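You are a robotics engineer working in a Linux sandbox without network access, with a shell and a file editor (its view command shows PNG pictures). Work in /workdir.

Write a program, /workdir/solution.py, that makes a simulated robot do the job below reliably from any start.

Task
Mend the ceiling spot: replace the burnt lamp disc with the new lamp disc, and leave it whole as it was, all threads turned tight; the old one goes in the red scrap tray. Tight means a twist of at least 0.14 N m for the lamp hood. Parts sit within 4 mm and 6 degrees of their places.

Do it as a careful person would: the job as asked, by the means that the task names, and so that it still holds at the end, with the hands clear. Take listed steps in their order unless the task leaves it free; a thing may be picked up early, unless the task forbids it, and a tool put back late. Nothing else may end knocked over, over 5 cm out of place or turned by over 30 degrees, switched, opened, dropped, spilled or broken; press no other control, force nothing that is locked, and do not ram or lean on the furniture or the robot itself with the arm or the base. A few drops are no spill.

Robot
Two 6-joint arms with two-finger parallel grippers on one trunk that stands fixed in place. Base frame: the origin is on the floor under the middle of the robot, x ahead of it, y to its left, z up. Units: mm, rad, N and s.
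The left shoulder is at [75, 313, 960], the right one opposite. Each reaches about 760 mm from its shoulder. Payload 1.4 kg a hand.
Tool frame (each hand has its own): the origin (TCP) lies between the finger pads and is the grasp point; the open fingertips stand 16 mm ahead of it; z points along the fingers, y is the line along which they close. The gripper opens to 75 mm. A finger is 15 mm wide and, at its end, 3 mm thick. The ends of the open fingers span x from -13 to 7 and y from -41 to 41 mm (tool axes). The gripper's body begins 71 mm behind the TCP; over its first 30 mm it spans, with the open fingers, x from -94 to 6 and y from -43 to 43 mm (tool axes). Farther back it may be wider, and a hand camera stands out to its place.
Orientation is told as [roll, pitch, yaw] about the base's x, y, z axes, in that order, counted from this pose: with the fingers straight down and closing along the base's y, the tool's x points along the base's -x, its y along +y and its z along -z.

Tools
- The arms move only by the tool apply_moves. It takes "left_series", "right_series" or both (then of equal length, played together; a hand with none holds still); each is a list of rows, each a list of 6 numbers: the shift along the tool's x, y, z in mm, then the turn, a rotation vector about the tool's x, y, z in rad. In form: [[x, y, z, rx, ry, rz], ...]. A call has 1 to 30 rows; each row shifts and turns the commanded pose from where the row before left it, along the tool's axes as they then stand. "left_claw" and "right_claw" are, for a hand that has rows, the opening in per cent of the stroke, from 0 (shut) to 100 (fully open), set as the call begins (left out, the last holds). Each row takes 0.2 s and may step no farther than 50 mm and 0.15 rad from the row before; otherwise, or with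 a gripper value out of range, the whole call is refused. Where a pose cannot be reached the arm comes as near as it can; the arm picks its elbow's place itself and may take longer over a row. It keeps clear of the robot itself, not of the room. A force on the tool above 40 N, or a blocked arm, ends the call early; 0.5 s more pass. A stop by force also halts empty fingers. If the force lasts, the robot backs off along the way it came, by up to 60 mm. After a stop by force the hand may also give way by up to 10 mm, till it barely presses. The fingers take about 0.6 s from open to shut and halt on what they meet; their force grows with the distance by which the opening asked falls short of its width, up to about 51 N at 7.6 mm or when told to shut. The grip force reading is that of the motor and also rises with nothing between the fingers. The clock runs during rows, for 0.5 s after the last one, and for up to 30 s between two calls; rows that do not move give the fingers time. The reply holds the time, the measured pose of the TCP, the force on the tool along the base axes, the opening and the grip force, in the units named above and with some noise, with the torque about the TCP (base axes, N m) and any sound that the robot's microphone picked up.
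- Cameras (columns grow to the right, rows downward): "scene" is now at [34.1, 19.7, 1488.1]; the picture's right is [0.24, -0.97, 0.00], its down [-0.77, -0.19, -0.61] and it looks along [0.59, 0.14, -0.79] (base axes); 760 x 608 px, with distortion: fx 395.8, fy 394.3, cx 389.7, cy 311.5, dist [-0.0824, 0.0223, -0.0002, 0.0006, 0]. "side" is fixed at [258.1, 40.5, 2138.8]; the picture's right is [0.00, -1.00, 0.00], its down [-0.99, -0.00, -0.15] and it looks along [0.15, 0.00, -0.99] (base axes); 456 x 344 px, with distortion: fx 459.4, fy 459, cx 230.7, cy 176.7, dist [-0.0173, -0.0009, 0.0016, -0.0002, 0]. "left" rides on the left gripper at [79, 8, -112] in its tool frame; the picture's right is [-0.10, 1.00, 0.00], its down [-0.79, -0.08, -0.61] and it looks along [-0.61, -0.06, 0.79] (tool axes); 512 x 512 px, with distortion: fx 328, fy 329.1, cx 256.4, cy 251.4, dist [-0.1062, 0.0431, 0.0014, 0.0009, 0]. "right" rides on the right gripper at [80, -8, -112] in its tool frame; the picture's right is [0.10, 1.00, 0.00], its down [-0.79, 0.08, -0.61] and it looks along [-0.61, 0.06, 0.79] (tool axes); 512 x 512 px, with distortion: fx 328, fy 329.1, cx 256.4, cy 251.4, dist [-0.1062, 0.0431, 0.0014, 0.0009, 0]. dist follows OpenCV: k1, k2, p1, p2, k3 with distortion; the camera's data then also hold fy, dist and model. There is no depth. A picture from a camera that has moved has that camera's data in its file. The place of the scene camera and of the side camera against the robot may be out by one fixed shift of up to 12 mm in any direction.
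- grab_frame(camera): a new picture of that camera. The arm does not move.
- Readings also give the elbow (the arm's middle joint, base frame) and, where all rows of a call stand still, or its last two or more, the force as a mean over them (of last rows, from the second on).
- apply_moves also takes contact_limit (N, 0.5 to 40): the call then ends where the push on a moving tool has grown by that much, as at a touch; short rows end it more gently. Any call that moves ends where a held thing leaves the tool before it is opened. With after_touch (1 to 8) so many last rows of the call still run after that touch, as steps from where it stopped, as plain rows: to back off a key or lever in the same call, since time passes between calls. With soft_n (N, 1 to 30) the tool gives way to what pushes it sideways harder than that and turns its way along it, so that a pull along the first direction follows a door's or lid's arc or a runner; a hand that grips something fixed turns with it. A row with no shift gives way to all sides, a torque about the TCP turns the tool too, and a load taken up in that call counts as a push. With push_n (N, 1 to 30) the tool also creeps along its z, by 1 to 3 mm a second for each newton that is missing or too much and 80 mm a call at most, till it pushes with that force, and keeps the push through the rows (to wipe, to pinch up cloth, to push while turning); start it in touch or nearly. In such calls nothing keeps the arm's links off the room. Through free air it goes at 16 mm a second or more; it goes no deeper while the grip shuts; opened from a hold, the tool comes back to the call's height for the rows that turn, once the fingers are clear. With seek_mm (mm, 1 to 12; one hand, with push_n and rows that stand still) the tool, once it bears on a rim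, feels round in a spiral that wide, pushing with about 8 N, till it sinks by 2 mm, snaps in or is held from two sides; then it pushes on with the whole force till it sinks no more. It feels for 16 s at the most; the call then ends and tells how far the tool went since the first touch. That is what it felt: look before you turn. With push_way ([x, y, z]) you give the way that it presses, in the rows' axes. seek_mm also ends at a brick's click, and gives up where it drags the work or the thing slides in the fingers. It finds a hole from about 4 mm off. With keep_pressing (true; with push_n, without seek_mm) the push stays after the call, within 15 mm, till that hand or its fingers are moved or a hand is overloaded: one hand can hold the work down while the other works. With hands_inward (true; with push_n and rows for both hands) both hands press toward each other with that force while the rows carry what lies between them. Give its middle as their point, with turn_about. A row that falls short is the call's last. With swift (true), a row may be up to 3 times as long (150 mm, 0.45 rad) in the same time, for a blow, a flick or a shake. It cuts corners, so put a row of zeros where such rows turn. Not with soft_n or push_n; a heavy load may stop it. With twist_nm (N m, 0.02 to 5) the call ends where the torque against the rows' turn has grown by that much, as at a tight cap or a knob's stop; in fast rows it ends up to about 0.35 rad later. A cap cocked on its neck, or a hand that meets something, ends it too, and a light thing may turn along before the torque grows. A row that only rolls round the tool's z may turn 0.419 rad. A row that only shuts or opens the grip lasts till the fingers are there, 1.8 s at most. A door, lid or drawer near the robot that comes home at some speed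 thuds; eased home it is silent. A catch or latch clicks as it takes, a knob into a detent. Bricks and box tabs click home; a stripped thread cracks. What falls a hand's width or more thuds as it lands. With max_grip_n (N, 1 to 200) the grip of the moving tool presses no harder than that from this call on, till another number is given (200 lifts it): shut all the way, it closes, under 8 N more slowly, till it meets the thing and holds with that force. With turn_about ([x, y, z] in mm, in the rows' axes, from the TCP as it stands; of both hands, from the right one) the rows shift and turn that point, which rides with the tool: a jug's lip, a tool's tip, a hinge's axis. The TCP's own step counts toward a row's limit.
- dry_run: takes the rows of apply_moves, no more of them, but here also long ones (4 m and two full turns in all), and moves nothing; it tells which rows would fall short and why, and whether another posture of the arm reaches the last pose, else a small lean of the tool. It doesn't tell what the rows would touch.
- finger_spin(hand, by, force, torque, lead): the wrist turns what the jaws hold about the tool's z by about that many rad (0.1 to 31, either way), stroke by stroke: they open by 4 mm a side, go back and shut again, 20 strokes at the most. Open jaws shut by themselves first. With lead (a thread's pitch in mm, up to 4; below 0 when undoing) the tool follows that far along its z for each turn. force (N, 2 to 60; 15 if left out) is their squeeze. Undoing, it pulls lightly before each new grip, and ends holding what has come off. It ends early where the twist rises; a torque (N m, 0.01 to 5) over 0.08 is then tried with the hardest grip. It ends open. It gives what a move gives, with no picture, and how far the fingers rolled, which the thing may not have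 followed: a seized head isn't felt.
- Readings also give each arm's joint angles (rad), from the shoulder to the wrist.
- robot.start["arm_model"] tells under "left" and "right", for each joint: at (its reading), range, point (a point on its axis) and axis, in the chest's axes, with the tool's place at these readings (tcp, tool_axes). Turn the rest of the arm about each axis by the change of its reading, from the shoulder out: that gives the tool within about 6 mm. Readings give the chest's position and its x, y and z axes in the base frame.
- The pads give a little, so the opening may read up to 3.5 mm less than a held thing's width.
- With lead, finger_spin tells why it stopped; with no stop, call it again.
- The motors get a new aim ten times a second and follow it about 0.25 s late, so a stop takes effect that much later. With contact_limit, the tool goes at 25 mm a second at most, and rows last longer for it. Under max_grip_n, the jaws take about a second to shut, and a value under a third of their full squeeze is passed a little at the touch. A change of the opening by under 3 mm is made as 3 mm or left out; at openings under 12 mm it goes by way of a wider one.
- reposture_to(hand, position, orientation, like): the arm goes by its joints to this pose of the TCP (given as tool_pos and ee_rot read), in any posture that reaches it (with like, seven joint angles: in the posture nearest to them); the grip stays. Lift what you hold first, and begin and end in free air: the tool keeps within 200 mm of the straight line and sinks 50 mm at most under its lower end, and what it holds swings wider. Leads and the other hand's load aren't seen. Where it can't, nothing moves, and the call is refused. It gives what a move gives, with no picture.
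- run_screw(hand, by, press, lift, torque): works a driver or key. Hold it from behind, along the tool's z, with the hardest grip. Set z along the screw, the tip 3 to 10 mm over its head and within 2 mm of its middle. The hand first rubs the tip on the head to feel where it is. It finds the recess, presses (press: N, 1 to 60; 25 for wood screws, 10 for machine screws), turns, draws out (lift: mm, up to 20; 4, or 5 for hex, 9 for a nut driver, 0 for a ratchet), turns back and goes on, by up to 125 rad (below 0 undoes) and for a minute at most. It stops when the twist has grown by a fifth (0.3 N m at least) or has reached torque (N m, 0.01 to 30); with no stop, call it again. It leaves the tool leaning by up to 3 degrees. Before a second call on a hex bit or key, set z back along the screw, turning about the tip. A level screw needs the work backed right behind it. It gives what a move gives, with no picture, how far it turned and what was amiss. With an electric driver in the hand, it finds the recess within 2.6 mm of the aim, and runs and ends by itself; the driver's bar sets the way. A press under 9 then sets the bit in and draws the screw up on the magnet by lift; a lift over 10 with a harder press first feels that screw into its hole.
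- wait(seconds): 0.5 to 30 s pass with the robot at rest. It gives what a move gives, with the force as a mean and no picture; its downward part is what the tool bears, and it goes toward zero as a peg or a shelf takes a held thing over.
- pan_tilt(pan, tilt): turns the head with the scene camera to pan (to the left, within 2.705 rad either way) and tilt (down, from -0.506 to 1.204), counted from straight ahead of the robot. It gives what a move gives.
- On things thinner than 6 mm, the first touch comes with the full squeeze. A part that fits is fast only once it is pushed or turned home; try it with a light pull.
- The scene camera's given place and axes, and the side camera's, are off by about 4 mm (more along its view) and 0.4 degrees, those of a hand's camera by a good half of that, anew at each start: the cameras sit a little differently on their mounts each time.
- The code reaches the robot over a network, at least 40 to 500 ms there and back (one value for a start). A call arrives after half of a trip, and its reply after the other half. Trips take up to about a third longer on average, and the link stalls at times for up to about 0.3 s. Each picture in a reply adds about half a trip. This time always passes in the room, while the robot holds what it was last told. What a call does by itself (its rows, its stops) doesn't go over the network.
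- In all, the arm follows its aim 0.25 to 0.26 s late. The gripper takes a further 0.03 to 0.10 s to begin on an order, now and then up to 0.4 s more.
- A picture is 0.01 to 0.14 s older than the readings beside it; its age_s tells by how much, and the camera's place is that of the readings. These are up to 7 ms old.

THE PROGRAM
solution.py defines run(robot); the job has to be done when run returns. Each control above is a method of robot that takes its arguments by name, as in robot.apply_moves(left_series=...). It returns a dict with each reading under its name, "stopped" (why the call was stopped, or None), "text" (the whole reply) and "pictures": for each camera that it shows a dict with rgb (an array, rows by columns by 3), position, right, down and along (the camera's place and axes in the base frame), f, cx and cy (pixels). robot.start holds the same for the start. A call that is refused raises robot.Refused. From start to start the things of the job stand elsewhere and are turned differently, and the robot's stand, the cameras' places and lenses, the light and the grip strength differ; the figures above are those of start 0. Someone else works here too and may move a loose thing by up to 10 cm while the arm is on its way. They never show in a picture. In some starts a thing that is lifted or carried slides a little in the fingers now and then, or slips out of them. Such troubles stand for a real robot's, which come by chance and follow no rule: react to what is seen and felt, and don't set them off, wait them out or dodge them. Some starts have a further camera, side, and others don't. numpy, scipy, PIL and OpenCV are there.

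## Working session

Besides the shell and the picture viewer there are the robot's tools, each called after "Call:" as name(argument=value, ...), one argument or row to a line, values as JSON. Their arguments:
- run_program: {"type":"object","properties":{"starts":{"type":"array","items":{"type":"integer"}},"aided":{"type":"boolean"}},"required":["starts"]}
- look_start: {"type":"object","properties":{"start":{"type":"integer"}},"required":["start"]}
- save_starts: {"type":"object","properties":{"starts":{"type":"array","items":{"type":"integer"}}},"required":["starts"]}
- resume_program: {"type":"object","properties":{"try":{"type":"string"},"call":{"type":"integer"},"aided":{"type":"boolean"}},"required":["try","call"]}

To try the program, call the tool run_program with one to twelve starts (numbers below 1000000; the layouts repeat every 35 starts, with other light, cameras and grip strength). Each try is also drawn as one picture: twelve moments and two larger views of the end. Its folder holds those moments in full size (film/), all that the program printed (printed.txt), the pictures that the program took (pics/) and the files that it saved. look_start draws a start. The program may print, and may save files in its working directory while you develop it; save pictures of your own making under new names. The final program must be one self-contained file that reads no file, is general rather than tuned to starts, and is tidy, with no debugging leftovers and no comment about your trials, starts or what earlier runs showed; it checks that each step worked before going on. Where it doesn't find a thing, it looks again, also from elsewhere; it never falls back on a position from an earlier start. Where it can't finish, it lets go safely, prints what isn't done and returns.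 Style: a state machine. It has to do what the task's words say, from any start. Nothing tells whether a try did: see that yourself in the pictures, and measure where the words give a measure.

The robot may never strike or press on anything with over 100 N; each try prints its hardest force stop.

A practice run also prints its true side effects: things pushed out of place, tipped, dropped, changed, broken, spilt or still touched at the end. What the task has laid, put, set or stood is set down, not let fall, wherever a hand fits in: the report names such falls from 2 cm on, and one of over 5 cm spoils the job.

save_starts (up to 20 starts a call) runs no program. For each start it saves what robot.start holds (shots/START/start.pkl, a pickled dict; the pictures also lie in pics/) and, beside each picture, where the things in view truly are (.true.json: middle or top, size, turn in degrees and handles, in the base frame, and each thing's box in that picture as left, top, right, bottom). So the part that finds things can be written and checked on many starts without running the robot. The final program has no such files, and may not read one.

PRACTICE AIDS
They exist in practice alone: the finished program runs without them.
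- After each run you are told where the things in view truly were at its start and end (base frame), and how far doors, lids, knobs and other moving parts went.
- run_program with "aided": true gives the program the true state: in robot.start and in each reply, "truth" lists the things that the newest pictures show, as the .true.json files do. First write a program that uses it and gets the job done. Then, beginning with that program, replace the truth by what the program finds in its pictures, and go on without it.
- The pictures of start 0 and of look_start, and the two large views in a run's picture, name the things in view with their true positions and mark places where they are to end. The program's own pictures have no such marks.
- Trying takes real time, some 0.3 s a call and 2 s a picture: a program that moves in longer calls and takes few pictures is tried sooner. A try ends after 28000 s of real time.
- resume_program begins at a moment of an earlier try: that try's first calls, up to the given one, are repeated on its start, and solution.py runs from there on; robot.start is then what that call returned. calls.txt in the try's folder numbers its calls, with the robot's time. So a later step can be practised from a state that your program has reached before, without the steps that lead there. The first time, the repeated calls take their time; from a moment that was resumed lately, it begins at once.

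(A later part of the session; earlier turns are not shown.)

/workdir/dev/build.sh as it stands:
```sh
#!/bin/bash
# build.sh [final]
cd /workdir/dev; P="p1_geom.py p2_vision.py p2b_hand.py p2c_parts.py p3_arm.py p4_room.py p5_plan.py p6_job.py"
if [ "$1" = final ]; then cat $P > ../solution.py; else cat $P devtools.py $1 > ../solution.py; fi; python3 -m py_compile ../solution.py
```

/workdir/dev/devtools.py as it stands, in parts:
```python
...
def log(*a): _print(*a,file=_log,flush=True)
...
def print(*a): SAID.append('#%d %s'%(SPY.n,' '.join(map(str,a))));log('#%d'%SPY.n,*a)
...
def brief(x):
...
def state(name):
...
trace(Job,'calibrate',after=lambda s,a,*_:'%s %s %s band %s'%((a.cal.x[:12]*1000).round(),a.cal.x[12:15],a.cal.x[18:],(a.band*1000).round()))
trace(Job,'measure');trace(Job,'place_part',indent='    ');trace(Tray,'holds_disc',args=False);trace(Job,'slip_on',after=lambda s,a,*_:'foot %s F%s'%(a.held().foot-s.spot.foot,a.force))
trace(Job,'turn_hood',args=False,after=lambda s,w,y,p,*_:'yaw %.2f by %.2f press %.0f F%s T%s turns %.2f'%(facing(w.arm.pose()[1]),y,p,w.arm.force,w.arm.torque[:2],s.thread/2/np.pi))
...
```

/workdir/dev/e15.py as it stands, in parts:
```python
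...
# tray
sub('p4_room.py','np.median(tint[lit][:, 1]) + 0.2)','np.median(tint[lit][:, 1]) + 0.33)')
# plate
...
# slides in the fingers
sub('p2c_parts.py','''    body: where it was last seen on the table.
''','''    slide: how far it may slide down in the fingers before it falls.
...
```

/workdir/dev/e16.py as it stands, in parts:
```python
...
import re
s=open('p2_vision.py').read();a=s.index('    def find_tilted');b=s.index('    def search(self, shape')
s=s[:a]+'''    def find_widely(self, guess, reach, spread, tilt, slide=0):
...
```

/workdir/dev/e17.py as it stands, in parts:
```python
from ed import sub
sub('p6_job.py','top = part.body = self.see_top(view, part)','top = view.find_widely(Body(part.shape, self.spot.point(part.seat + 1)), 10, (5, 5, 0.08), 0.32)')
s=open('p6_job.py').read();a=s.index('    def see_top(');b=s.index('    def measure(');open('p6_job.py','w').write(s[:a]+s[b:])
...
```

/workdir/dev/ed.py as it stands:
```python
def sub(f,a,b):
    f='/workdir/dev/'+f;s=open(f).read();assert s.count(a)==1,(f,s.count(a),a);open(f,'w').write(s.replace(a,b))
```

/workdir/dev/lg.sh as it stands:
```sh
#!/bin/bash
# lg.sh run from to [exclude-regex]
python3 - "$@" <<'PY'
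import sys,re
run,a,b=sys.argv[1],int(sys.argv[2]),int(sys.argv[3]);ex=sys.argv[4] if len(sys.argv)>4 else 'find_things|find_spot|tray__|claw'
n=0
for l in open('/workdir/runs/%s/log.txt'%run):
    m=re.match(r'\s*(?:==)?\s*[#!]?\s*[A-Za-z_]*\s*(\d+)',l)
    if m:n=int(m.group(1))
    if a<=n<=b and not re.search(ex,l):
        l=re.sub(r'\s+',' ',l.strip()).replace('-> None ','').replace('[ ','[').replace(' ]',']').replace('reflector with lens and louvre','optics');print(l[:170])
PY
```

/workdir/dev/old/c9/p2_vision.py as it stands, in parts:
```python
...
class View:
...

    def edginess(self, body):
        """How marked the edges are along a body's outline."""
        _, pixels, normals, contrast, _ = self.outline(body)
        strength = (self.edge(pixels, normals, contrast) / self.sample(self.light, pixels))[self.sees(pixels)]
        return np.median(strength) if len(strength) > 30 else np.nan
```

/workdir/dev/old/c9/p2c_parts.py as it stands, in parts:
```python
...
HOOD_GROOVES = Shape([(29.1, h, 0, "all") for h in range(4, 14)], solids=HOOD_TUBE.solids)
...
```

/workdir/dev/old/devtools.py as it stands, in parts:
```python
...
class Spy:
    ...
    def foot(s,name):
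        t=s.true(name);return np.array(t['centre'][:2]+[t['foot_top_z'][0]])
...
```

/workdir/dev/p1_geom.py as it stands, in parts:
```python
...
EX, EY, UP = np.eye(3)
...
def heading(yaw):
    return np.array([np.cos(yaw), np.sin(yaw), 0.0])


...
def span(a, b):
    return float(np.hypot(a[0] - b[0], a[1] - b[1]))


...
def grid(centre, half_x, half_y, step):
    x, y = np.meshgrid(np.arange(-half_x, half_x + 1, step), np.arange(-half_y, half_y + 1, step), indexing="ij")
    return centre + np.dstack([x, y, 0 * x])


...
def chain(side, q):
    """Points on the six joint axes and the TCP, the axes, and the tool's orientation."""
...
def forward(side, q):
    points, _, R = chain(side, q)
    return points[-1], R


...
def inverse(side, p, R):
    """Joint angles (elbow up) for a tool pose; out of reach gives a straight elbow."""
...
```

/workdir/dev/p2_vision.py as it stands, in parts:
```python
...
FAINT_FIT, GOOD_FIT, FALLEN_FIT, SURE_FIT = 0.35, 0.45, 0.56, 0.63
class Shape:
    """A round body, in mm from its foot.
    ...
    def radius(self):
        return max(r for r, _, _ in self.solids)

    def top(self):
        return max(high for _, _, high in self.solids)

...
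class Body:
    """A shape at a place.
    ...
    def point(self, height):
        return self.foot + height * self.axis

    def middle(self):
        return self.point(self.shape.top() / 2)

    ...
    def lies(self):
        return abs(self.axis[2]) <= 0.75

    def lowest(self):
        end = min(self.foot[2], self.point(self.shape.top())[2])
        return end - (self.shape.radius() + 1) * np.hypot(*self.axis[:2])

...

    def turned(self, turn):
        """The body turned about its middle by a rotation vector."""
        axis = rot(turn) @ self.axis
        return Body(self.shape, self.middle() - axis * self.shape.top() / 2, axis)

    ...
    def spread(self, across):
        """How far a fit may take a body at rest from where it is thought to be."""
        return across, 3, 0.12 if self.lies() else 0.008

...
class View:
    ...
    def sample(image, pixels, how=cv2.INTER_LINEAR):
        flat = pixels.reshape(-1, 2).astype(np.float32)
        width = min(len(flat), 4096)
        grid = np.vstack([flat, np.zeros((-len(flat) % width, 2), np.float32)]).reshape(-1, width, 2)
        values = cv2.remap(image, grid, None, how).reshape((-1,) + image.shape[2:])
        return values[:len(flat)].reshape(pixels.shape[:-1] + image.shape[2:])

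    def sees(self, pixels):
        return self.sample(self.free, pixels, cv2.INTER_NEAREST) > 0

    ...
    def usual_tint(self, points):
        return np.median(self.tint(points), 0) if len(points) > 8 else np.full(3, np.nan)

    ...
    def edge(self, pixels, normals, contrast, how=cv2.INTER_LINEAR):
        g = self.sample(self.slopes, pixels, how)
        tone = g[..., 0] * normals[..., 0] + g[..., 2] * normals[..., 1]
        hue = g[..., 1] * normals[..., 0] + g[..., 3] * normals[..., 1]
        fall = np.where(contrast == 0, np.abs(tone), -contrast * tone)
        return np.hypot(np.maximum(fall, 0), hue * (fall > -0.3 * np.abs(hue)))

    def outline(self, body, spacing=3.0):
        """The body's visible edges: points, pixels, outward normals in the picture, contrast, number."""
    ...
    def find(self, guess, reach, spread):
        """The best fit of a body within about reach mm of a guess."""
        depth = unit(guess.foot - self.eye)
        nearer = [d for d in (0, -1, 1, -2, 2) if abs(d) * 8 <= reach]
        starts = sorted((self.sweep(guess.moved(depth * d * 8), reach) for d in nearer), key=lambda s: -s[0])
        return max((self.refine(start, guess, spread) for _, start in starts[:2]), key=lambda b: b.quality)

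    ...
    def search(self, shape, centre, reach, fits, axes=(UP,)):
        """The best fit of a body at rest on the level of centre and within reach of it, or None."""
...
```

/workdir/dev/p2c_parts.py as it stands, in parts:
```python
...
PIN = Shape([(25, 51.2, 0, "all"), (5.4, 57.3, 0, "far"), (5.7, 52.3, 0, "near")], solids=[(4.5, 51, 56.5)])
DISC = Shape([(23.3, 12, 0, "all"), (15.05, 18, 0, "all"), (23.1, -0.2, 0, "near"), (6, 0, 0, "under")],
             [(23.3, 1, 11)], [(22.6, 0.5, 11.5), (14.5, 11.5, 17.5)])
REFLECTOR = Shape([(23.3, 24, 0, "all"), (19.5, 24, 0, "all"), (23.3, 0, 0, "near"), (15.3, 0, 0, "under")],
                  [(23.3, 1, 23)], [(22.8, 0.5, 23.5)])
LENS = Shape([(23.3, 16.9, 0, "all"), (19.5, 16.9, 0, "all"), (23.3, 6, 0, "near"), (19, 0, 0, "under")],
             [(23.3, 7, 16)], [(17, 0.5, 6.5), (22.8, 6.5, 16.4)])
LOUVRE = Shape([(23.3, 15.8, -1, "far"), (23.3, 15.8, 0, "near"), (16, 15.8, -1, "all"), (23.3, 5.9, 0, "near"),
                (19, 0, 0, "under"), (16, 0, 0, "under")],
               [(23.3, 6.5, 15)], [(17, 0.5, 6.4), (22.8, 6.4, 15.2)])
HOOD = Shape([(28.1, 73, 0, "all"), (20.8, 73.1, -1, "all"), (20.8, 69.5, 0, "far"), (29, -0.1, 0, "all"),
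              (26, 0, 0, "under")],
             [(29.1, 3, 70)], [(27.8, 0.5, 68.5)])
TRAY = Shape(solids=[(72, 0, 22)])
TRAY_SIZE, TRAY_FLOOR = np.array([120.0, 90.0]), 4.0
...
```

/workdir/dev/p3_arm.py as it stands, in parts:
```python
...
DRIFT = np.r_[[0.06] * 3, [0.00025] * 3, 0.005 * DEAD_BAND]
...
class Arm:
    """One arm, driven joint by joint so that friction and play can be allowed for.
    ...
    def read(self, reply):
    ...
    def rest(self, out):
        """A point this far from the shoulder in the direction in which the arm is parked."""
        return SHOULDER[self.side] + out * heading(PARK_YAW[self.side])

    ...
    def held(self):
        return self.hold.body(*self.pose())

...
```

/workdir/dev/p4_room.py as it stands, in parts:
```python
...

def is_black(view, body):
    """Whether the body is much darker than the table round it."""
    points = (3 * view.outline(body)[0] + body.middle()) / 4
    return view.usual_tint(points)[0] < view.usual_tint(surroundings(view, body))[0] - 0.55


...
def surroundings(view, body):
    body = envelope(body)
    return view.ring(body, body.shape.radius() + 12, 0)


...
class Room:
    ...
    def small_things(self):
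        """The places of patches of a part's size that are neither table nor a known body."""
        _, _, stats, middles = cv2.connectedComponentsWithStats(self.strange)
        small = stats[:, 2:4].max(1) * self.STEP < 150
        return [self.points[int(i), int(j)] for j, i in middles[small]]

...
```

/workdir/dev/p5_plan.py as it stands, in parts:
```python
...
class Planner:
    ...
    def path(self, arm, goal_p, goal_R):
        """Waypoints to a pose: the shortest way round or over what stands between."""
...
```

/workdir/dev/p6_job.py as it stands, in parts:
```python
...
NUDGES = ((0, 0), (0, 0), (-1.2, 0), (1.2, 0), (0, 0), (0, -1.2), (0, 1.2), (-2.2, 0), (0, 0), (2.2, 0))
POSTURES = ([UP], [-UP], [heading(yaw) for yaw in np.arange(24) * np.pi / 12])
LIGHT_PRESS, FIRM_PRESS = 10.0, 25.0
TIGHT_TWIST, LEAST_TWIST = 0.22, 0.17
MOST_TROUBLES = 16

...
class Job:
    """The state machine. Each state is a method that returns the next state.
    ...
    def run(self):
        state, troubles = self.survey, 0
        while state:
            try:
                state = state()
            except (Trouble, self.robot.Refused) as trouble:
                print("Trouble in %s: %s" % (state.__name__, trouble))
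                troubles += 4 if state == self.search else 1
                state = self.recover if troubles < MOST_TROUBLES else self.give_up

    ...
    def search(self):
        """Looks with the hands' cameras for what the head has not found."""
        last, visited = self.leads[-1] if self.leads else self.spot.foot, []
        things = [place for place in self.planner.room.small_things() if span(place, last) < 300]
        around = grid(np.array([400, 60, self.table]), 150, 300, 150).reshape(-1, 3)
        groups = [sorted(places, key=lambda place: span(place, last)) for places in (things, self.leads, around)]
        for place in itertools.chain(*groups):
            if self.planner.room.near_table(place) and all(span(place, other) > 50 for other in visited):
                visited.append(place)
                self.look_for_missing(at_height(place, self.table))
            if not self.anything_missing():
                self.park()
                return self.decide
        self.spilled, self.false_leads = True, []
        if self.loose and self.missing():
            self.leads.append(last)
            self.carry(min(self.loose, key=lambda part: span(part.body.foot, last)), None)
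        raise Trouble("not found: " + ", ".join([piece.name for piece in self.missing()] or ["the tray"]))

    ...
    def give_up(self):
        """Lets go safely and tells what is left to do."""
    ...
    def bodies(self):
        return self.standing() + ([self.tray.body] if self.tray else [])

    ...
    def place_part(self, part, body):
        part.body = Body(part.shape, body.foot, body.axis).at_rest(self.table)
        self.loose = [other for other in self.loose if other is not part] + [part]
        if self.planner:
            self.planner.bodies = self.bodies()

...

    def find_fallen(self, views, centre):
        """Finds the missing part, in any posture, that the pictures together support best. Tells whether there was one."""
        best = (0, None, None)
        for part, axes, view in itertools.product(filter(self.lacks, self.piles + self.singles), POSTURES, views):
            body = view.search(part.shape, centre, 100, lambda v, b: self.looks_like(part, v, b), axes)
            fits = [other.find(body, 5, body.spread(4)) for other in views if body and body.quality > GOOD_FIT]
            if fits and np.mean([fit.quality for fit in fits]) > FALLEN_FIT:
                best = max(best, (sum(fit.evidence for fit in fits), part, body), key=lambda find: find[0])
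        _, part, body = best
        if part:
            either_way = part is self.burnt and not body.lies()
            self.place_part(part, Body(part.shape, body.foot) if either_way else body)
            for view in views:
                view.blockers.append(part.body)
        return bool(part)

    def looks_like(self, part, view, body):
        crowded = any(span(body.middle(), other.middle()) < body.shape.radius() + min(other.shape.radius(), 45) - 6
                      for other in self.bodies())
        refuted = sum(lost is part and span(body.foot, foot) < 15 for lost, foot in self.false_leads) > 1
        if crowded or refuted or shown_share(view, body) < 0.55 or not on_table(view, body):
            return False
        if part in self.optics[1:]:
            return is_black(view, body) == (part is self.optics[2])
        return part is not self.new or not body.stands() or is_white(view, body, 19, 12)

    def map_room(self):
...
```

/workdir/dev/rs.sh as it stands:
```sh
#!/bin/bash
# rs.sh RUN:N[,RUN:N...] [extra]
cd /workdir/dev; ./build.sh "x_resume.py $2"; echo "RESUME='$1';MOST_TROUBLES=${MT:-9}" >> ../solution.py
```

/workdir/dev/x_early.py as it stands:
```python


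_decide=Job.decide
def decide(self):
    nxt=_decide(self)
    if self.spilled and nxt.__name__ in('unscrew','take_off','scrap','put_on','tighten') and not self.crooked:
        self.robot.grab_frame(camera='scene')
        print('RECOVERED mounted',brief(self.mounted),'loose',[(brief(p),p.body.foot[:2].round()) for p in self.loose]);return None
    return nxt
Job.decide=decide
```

```bash
cd /workdir/dev; cat > /tmp/e.py <<'E'
import sys;sys.path.insert(0,'/workdir/dev')
from ed import sub
f='p2_vision.py'
s=open(f).read().rstrip('\n')+'''

    def edginess(self, body):
        """How marked the edges are along a body's outline, on a log scale; blank stretches weigh heavily."""
        _, pixels, normals, contrast, _ = self.outline(body)
        strength = np.max([self.edge(pixels + shift * normals, normals, contrast) for shift in (-0.7, 0, 0.7)], 0)
        return float(np.log(strength / self.sample(self.light, pixels) + 0.01)[self.sees(pixels)].mean())


''';open(f,'w').write(s)
sub(f,'''    def turned(self, turn):''','''    def flipped(self):
        return Body(self.shape, self.point(self.shape.top()), -self.axis)

    def turned(self, turn):''')
f='p2c_parts.py'
sub(f,'(6, 0, 0, "under")','(5.75, 0, 0, "under")');sub(f,'(15.3, 0, 0, "under")','(15, 0.3, 0, "under")')
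sub(f,'(23.3, 6, 0, "near"), (19, 0, 0, "under")','(23.3, 6, 0, "near"), (19, 0.7, 0, "under")')
sub(f,'(19, 0, 0, "under"), (16, 0, 0, "under")','(18.8, 0.7, 0, "under"), (15.8, 0, 0, "under")')
sub(f,'(26, 0, 0, "under")','(25.9, 0.3, 0, "under")')
sub(f,'TRAY = Shape','''HOOD_GROOVES = Shape([(29, h, 0, "near") for h in (6.5, 10, 13.5)])
TRAY = Shape''')
f='p4_room.py'
sub(f,'''def is_black(view, body):
    """Whether the body is much darker than the table round it."""
    points = (3 * view.outline(body)[0] + body.middle()) / 4
    return view.usual_tint(points)[0] < view.usual_tint(surroundings(view, body))[0] - 0.55
''','''def paleness(view, body):
    """How much brighter the body is than the table round it, on a log scale."""
    points = (3 * view.outline(body)[0] + body.middle()) / 4
    return view.usual_tint(points)[0] - view.usual_tint(surroundings(view, body))[0]
''')
f='p6_job.py'
sub(f,'''POSTURES = ([UP], [-UP], [heading(yaw) for yaw in np.arange(24) * np.pi / 12])''','''POSTURES = ([UP], [heading(yaw) for yaw in np.arange(12) * np.pi / 12])''')
sub(f,'''        if part in self.optics[1:]:
            return is_black(view, body) == (part is self.optics[2])
''','''        if part in self.optics[1:]:
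            return paleness(view, body) > -0.85 if part.name == "lens" else paleness(view, body) < 0.2
''')
s=open(f).read();i=s.index('    def find_fallen');k=s.index('    def looks_like')
s=s[:i]+'''    def find_fallen(self, views, centre):
        """Finds the missing part, in any posture, that the pictures support best. Tells whether there was one."""
        finds = []
        for part, axes, view in itertools.product(filter(self.lacks, self.piles + self.singles), POSTURES, views):
            body = view.search(part.shape, centre, 100, lambda v, b: self.looks_like(part, v, b), axes)
            if body and body.quality > FAINT_FIT:
                finds += [(*self.support(views, part, guess), part) for guess in (body, body.flipped())]
        _, body, part = max((find for find in finds if find[1]), key=lambda find: find[0], default=(0, None, None))
        if part:
            either_way_up = part is self.burnt and not body.lies()
            self.place_part(part, Body(part.shape, body.foot) if either_way_up else body)
            for view in views:
                view.blockers.append(part.body)
        return bool(part)

    def support(self, views, part, guess):
        """A score for how well the pictures agree with a guess, and its best fit if they do so well enough."""
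        fits = [view.find(guess, 7, guess.spread(5)) for view in views]
        quality = np.mean([fit.quality for fit in fits])
        if quality < FALLEN_FIT:
            return 0, None
        marked = part.shape + HOOD_GROOVES if part is self.hood else part.shape
        edginess = np.mean([view.edginess(Body(marked, fit.foot, fit.axis)) for view, fit in zip(views, fits)])
        return quality + 0.3 * edginess + 0.03 * len(part.pieces), max(fits, key=lambda fit: fit.quality)

'''+s[k:]
open(f,'w').write(s)
sub(f,'''        last, visited = self.leads[-1] if self.leads else self.spot.foot, []
        things = [place for place in self.planner.room.small_things() if span(place, last) < 300]
        around = grid(np.array([400, 60, self.table]), 150, 300, 150).reshape(-1, 3)
        groups = [sorted(places, key=lambda place: span(place, last)) for places in (things, self.leads, around)]
        for place in itertools.chain(*groups):
''','''        middle, visited = np.array([400, 60, self.table]), []
        last = self.leads[-1] if self.leads else self.spot.foot
        things = [place for place in self.planner.room.small_things() if span(place, middle) < 430]
        around = grid(middle, 150, 300, 150).reshape(-1, 3)
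        groups = [sorted(places, key=lambda place: span(place, last)) for places in (things, self.leads, around)]
        for place in itertools.chain(self.leads[-1:], *groups):
''')
sub(f,'''        state, troubles = self.survey, 0
        while state:
            try:
''','''        state, troubles, steps = self.survey, 0, 0
        while state:
            steps += 1
            try:
''')
sub(f,'''                state = state()
''','''                state = state() if steps < MOST_STEPS else self.give_up()
''')
sub(f,'MOST_TROUBLES = 16','MOST_TROUBLES, MOST_STEPS = 16, 250')
E
python3 /tmp/e.py
cat > x_drop.py <<'E'


DROPS=[];_rng=np.random.default_rng();_send2=Arm.send;DROP_P=.5;DROP_N=3;DROP_ONLY=None;DROP_AT=None;DROP_TILT=.5
def send(self,aims,**k):
    chain_=[sys._getframe(i).f_code.co_name for i in (1,2,3,4)]
    if self.hold and 'travel' in chain_ and chain_[3] in('mount','set_down','lay_in_tray') and len(DROPS)<DROP_N and _rng.random()<DROP_P and self.hold.part.name not in DROPS and (not DROP_ONLY or any(w in self.hold.part.name for w in DROP_ONLY)):
        d=np.array([np.linalg.norm(forward(self.side,a)[0]-forward(self.side,self.aim)[0]) for a in aims])
        want=DROP_AT or _rng.uniform(10,130);n=max(1,int(np.argmax(d>want)) if d.max()>want else len(aims)//2)
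        _send2(self,aims[:n]);part=self.hold.part;DROPS.append(part.name)
        if part.width<50 and self.held().foot[2]>800 and DROP_TILT:
            q=self.aim.copy();q[4]+=DROP_TILT*_rng.uniform(-1,1);p0=forward(self.side,self.aim)[0];_send2(self,[inverse(self.side,p0+10*UP,forward(self.side,q)[1])]*2)
        print('DROP',brief(part),'in',chain_[3],'foot',(self.held().foot-[0,0,740]).round())
        _send2(self,[self.aim],**{self.side+'_claw':(part.width+5)/.75});_send2(self,[self.aim]*2,**{self.side+'_claw':0})
        self.aim,self.way,self.load=self.motors.copy(),np.zeros(6),np.zeros(6);self.doubt+=np.diag(100*DRIFT**2)
        return 'the held thing left the tool'
    return _send2(self,aims,**k)
Arm.send=send
MOST_TROUBLES=10
E
cat >> devtools.py <<'E'
_head=Job.head_view
def head_view(self,pose):
    v=_head(self,pose)
    pickle.dump(dict(jpg=cv2.imencode('.png',v.rgb)[1],position=v.eye,right=v.axes[0],down=v.axes[1],along=v.axes[2],f=v.focal[0],fy=v.focal[1],cx=v.centre[0],cy=v.centre[1],dist=v.dist,truth=SPY.truth),open('h%03d.pkl'%SPY.n,'wb'));return v
Job.head_view=head_view
_sup=Job.support
def support(self,views,part,guess):
    r=_sup(self,views,part,guess)
    if r[1]:log('      support',SPY.n,brief(part),'%.2f'%r[0],r[1].middle().round(),r[1].axis.round(1),'q%.2f'%r[1].quality)
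    return r
Job.support=support
E
sed -i "s/^trace(Job,'measure');trace(Job,'place_part',indent='    ')/trace(Job,'measure');trace(Job,'place_part',indent='    ',after=lambda s,p,b:'' if b.stands() else 'LIES' if b.lies() else 'INV')/" devtools.py
./rs.sh 043_start91:125,043_start86:224,043_start87:105,043_start88:227,043_start90:105,032_start30:236 x_early.py
```

```text
(no output)
```

Call:
resume_program(
  try="043_start91",
  call=125,
  aided=true,
)

```text
start 91: the program ran to its end; ended at 557 s after 117 calls; force stops 0; side effects: none; picture: runs/046_start91/film.png
truly, at the start (base frame, mm): spot lamp base middle [380.0, 107.0, 769.0], turned 4.0 degrees; new lamp disc middle [265.0, 25.0, 749.0], turned 85.0 degrees; frosted lens middle [380.0, 107.0, 830.0], turned 4.0 degrees; louvre middle [380.0, 107.0, 841.0], turned 4.0 degrees; lamp hood middle [380.0, 107.0, 817.0], turned 4.0 degrees; red scrap tray top [545.0, -148.0, 744.0], turned -45.0 degrees; leaflet middle [572.0, 271.0, 873.0], turned -46.0 degrees; scrap tray middle [545.0, -148.0, 751.0], turned -45.0 degrees
truly, at the end (base frame, mm): spot lamp base middle [382.0, 104.0, 769.0], turned 5.0 degrees; new lamp disc middle [252.0, 22.0, 749.0], turned 85.0 degrees; reflector middle [249.0, 325.0, 752.0], turned 39.0 degrees; frosted lens middle [286.0, 105.0, 748.0], turned 112.0 degrees; louvre middle [287.0, 237.0, 748.0], turned -147.0 degrees; lamp hood middle [403.0, -23.0, 776.0], turned 107.0 degrees; burnt lamp disc middle [382.0, 104.0, 801.0], turned 5.0 degrees; red scrap tray top [545.0, -148.0, 744.0], turned -45.0 degrees; press top middle [162.0, 530.0, 750.0], turned -45.0 degrees; leaflet middle [573.0, 271.0, 873.0], turned -46.0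 degrees; pump body middle [-13.0, 550.0, 769.0], turned -45.0 degrees; leaflet middle [183.0, 749.0, 873.0], turned -45.0 degrees; scrap tray middle [545.0, -148.0, 751.0], turned -45.0 degrees
#75 survey: the left arm was stopped: out of reach
#117 RECOVERED mounted (burnt) loose [('new d', array([248.,  22.])), ('hood', array([399., -23.])), ('louvr',
#117 end clock 557 pics 37 cpu 112
```

Call:
resume_program(
  try="032_start30",
  call=236,
  aided=true,
)

```text
start 30: the program ran to its end; ended at 1232 s after 248 calls; force stops 0; side effects: none; picture: runs/047_start30/film.png
truly, at the start (base frame, mm): spot lamp base middle [517.0, -108.0, 769.0], turned -81.0 degrees; new lamp disc middle [291.0, 271.0, 749.0], turned -130.0 degrees; frosted lens middle [517.0, -108.0, 830.0], turned -81.0 degrees; louvre middle [517.0, -108.0, 841.0], turned -81.0 degrees; lamp hood middle [517.0, -108.0, 817.0], turned -81.0 degrees; red scrap tray top [376.0, 67.0, 744.0], turned 56.0 degrees; scrap tray middle [376.0, 67.0, 751.0], turned 56.0 degrees; leaflet middle [594.0, 238.0, 873.0], turned -35.0 degrees
truly, at the end (base frame, mm): spot lamp base middle [514.0, -108.0, 769.0], turned -78.0 degrees; new lamp disc middle [492.0, -55.0, 763.0], turned -160.0 degrees; reflector middle [560.0, -236.0, 752.0], turned -161.0 degrees; frosted lens middle [456.0, 36.0, 748.0], turned 142.0 degrees; louvre middle [256.0, 251.0, 764.0], turned -143.0 degrees; lamp hood middle [391.0, -77.0, 776.0], turned 25.0 degrees; burnt lamp disc middle [380.0, 68.0, 753.0], turned -85.0 degrees; red scrap tray top [375.0, 67.0, 744.0], turned 57.0 degrees; press top middle [162.0, 530.0, 750.0], turned -45.0 degrees; pump body middle [-13.0, 550.0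, 769.0], turned -45.0 degrees; leaflet middle [183.0, 749.0, 873.0], turned -45.0 degrees; leaflet middle [606.0, 255.0, 873.0], turned -40.0 degrees; scrap tray middle [375.0, 67.0, 751.0], turned 57.0 degrees
#103 search: the fingers do not settle round the reflector
#203 search: not found: reflector, lens
#248 stand_up: no arm can carry the new disc
#248 Not done: the new disc is not in place; the reflector is not in place; the lens is not in place; the louv
#248 end clock 1232 pics 102 cpu 290
```

```bash
cd /workdir/dev; cat > sm.sh <<'E'
#!/bin/bash
# sm.sh RUN from to : states, finds, truth
./lg.sh $1 $2 $3 'search [0-9]+ \(|find |tray__|claw|glide|measure|small_th|support|find_fallen|stops so|see_hold|holds_disc|== survey|== put_aside|== recover|slip_on|turn_hood' | awk '/^place_part/{ if(!f) next } /^== search/{f=1} /^== (stand|take|put|scrap|insp|unsc|tigh)/{f=0} {print}' | sed -E 's/-> None//; s/ t=[0-9]+//; s/place_part/P/; s/frosted //' | cut -c1-${4:-130}
E
chmod +x sm.sh; ./sm.sh 046_start91 0 300; echo; ./sm.sh 047_start30 0 300 200
```

```text
T 2 base 382 104 769 y5 t0 | new disc 265 25 749 y85 t0 | reflector 376 201 752 y36 t180 | lens 349 240 748 y24 t180 | louvre 288 
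== inspect 2
== search 7
P 11 (refle B[372.7 203.1 767.] ax[0.3 0.2] q0.85 e59) INV
P 11 (lens B[345.9 241.4 760.3] ax[0.2 0.2] q0.83 e59) INV
P 15 (louvr B[283.4 240.8 741.1] ax[-0. 0.1] q0.88 e69) 
== stand_up 16
righting 16 (refle) -> (1.46 left 0.90 -0.70 -0.77 1.05 table[292. 384. 753.])
T 34 reflector 379 202 753 y37 t180
T 46 reflector 298 375 764 y151 t90
== search 46
P 50 (refle B[296.5 391. 766.1] ax[-49.1 -87.1] q0.85 e74) LIES
== stand_up 51
righting 51 (lens) -> (2.69 left 0.79 0.40 -0.68 -1.34 table[268. 144. 750.])
T 65 lens 349 240 749 y24 t180
! 74 apply_moves ["left hand out of reach, approached as far as the arm can: row 12 (row 12: the arm would meet the robot's body; 
#75 Trouble in survey: the left arm was stopped: out of reach
T 81 new disc 252 22 749 y85 t0 | lens 286 105 748 y112 t0
== inspect 81
== search 86
P 90 (lens B[281.4 105.5 744.6] ax[-0.1 0.1] q0.88 e67) 
== stand_up 91
righting 91 (refle) -> (2.47 left 0.90 1.09 -0.67 -1.17 table[244. 324. 742.])
T 99 reflector 296 376 763 y151 t90
T 111 reflector 249 325 752 y39 t0 | louvre 287 237 748 y-147 t0
== search 111
P 115 (refle B[242.6 329.9 741.8] ax[0.1 -0.4] q0.92 e78) 
#117 RECOVERED mounted (burnt) loose [('new d', array([248., 22.])), ('hood', array([399., -23.])), ('louvr', array([283., 238.]))
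#117 end clock 557 pics 37 cpu 112

T 2 base 514 -109 769 y-77 t0 | new disc 491 -55 764 y-160 t90 | reflector 482 -25 763 y-158 t90 | lens 477 -10 764 y-158 t90 | louvre 516 81 748 y-91 t180 | hood
== inspect 2
T 4 carton 905 71 805 y-55 t0
== search 11
P 15 (refle B[478.9 -9.3 766.6] ax[38.6 -92.3] q0.97 e68) LIES
P 23 (louvr B[517.6 86.8 758.3] ax[0. 0.1] q0.86 e87) INV
P 43 (new d B[184.3 -113.3 766.] ax[-87.9 -47.7] q0.64 e5) LIES
calibrate 60 (left B[516.9 -104.7 742.2] ax[0. 0.] q0.00 e0 8 3) [6. 1. -3. -31. -13. -30. 0. 1. 0. 9. 11. 0.] [-1.52 -0.07 0.21] [524.64 -105.59 738.95] band [4. 21. 15.
righting 80 (refle) -> (3.77 right -0.53 -1.17 0.74 0.14 table[556. -228. 742.])
P 83 (refle B[479.3 -10.3 765.5] ax[37.7 -92.6] q0.74 e64) LIES
P 85 (refle B[479.2 -9.7 767.1] ax[38.8 -92.1] q0.79 e50) LIES
P 87 (refle B[478.8 -10. 765.4] ax[38. -92.5] q0.79 e51) LIES
P 89 (refle B[479.1 -10. 765.5] ax[38.1 -92.5] q0.80 e52) LIES
P 91 (refle B[478.5 -9.8 764.4] ax[38.1 -92.5] q0.84 e57) LIES
P 93 (refle B[478.1 -9.8 764.2] ax[38.1 -92.5] q0.77 e48) LIES
T 95 base 513 -109 769 y-78 t0
P 95 (refle B[477.9 -9.4 768.2] ax[38.1 -92.5] q0.72 e43) LIES
P 98 (refle B[478.8 -10.5 764.3] ax[38. -92.5] q0.87 e61) LIES
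P 100 (refle B[478.8 -10. 765.1] ax[37.9 -92.5] q0.82 e55) LIES
P 102 (refle B[478.1 -9.9 764.1] ax[38.1 -92.5] q0.85 e60) LIES
#103 Trouble in search: the fingers do not settle round the reflector
T 109 base 512 -109 769 y-78 t0
P 109 (hood B[392.9 -72. 742.3] ax[0.1 -0.] q0.95 e45) 
P 109 (louvr B[519.7 86.3 757.6] ax[-0. -0.] q0.87 e41) INV
P 109 (new d B[184.3 -113.3 765.8] ax[-87.9 -47.7] q0.00 e0) LIES
P 109 (refle B[479.5 -8.3 766.2] ax[40.3 -91.4] q0.50 e6) LIES
== inspect 109
== search 114
righting 171 (refle) -> (4.50 right -0.42 -1.14 0.85 0.14 table[556. -228. 742.])
P 174 (refle B[479.5 -11. 763.9] ax[37.3 -92.8] q0.76 e69) LIES
P 176 (refle B[479.6 -10.8 763.8] ax[37.1 -92.8] q0.81 e100) LIES
P 178 (refle B[479.5 -10.9 763.9] ax[37.5 -92.6] q0.76 e93) LIES
P 180 (refle B[479.5 -10.9 763.8] ax[37.5 -92.6] q0.73 e90) LIES
P 183 (refle B[479.6 -10.7 763.9] ax[37.4 -92.6] q0.79 e100) LIES
P 185 (refle B[479.9 -11.3 763.5] ax[37. -92.7] q0.72 e87) LIES
P 188 (refle B[479.4 -11.1 763.8] ax[37.3 -92.7] q0.76 e93) LIES
P 190 (refle B[479.2 -10.8 762.8] ax[37.3 -92.7] q0.75 e95) LIES
P 193 (refle B[479.5 -11.1 764.1] ax[37.4 -92.6] q0.78 e101) LIES
T 195 base 514 -108 769 y-78 t0 | new disc 492 -55 763 y-160 t90 | reflector 479 -26 763 y-154 t89 | lens 473 -11 764 y-159 t90
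P 195 (refle B[476.4 -11.6 765.9] ax[37.8 -92.6] q0.68 e62) LIES
P 201 (refle B[551.7 -228.2 748.8] ax[27.1 -0.5] q0.00 e0) 
#203 Trouble in search: not found: reflector, lens
T 209 reflector 560 -236 752 y-161 t180 | lens 456 36 748 y142 t180
P 209 (hood B[393.1 -72. 742.4] ax[0.1 -0.] q0.96 e46) 
P 209 (louvr B[520.1 86.4 757.4] ax[-0. -0.] q0.88 e41) INV
P 209 (new d B[184.3 -113.3 765.8] ax[-87.9 -47.7] q0.00 e0) LIES
== inspect 209
== search 214
P 218 (refle B[563.2 -231.5 766.9] ax[0.2 0.] q0.94 e81) INV
P 223 (lens B[457.1 39.2 757.7] ax[0.1 -0.] q0.87 e72) INV
== stand_up 224
righting 224 (louvr) -> (2.16 left 0.79 -0.63 -0.88 -0.94 table[256. 252. 750.])
T 232 louvre 517 81 748 y-91 t180
T 243 louvre 256 251 764 y-143 t90
== search 243
P 247 (louvr B[259.6 250.2 765.5] ax[-59.6 80.2] q0.80 e51) LIES
== stand_up 248
righting 248 (new d) -> (inf None 0 0 0 0 None)
#248 Trouble in stand_up: no arm can carry the new disc
== give_up 248
#248 Not done: the new disc is not in place; the reflector is not in place; the lens is not in place; the louvre is not in place; the hood is not in place; the hood is no
#248 end clock 1232 pics 102 cpu 290
```

```bash
cd /workdir/dev; cat > /tmp/e.py <<'E'
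import sys;sys.path.insert(0,'/workdir/dev')
from ed import sub
f='p2_vision.py'
sub(f,'''    def lowest(self):''','''    def girth(self):
        """The least distance from its middle at which something else can rest."""
        return min(self.shape.radius(), self.shape.top() / 2 if self.lies() else 45)

    def lowest(self):''')
f='p6_job.py'
sub(f,'''        crowded = any(span(body.middle(), other.middle()) < body.shape.radius() + min(other.shape.radius(), 45) - 6
                      for other in self.bodies())
''','''        crowded = any(span(body.middle(), other.middle()) < body.girth() + other.girth() - 6 for other in self.bodies())
''')
sub(f,'''        if quality < FALLEN_FIT:
''','''        if quality < FALLEN_FIT or max(fit.evidence for fit in fits) < 20:
''')
sub(f,'0.03 * len(part.pieces)','0.12 * len(part.pieces)')
E
python3 /tmp/e.py; ./build.sh x_drop.py
```

```text
(no output)
```

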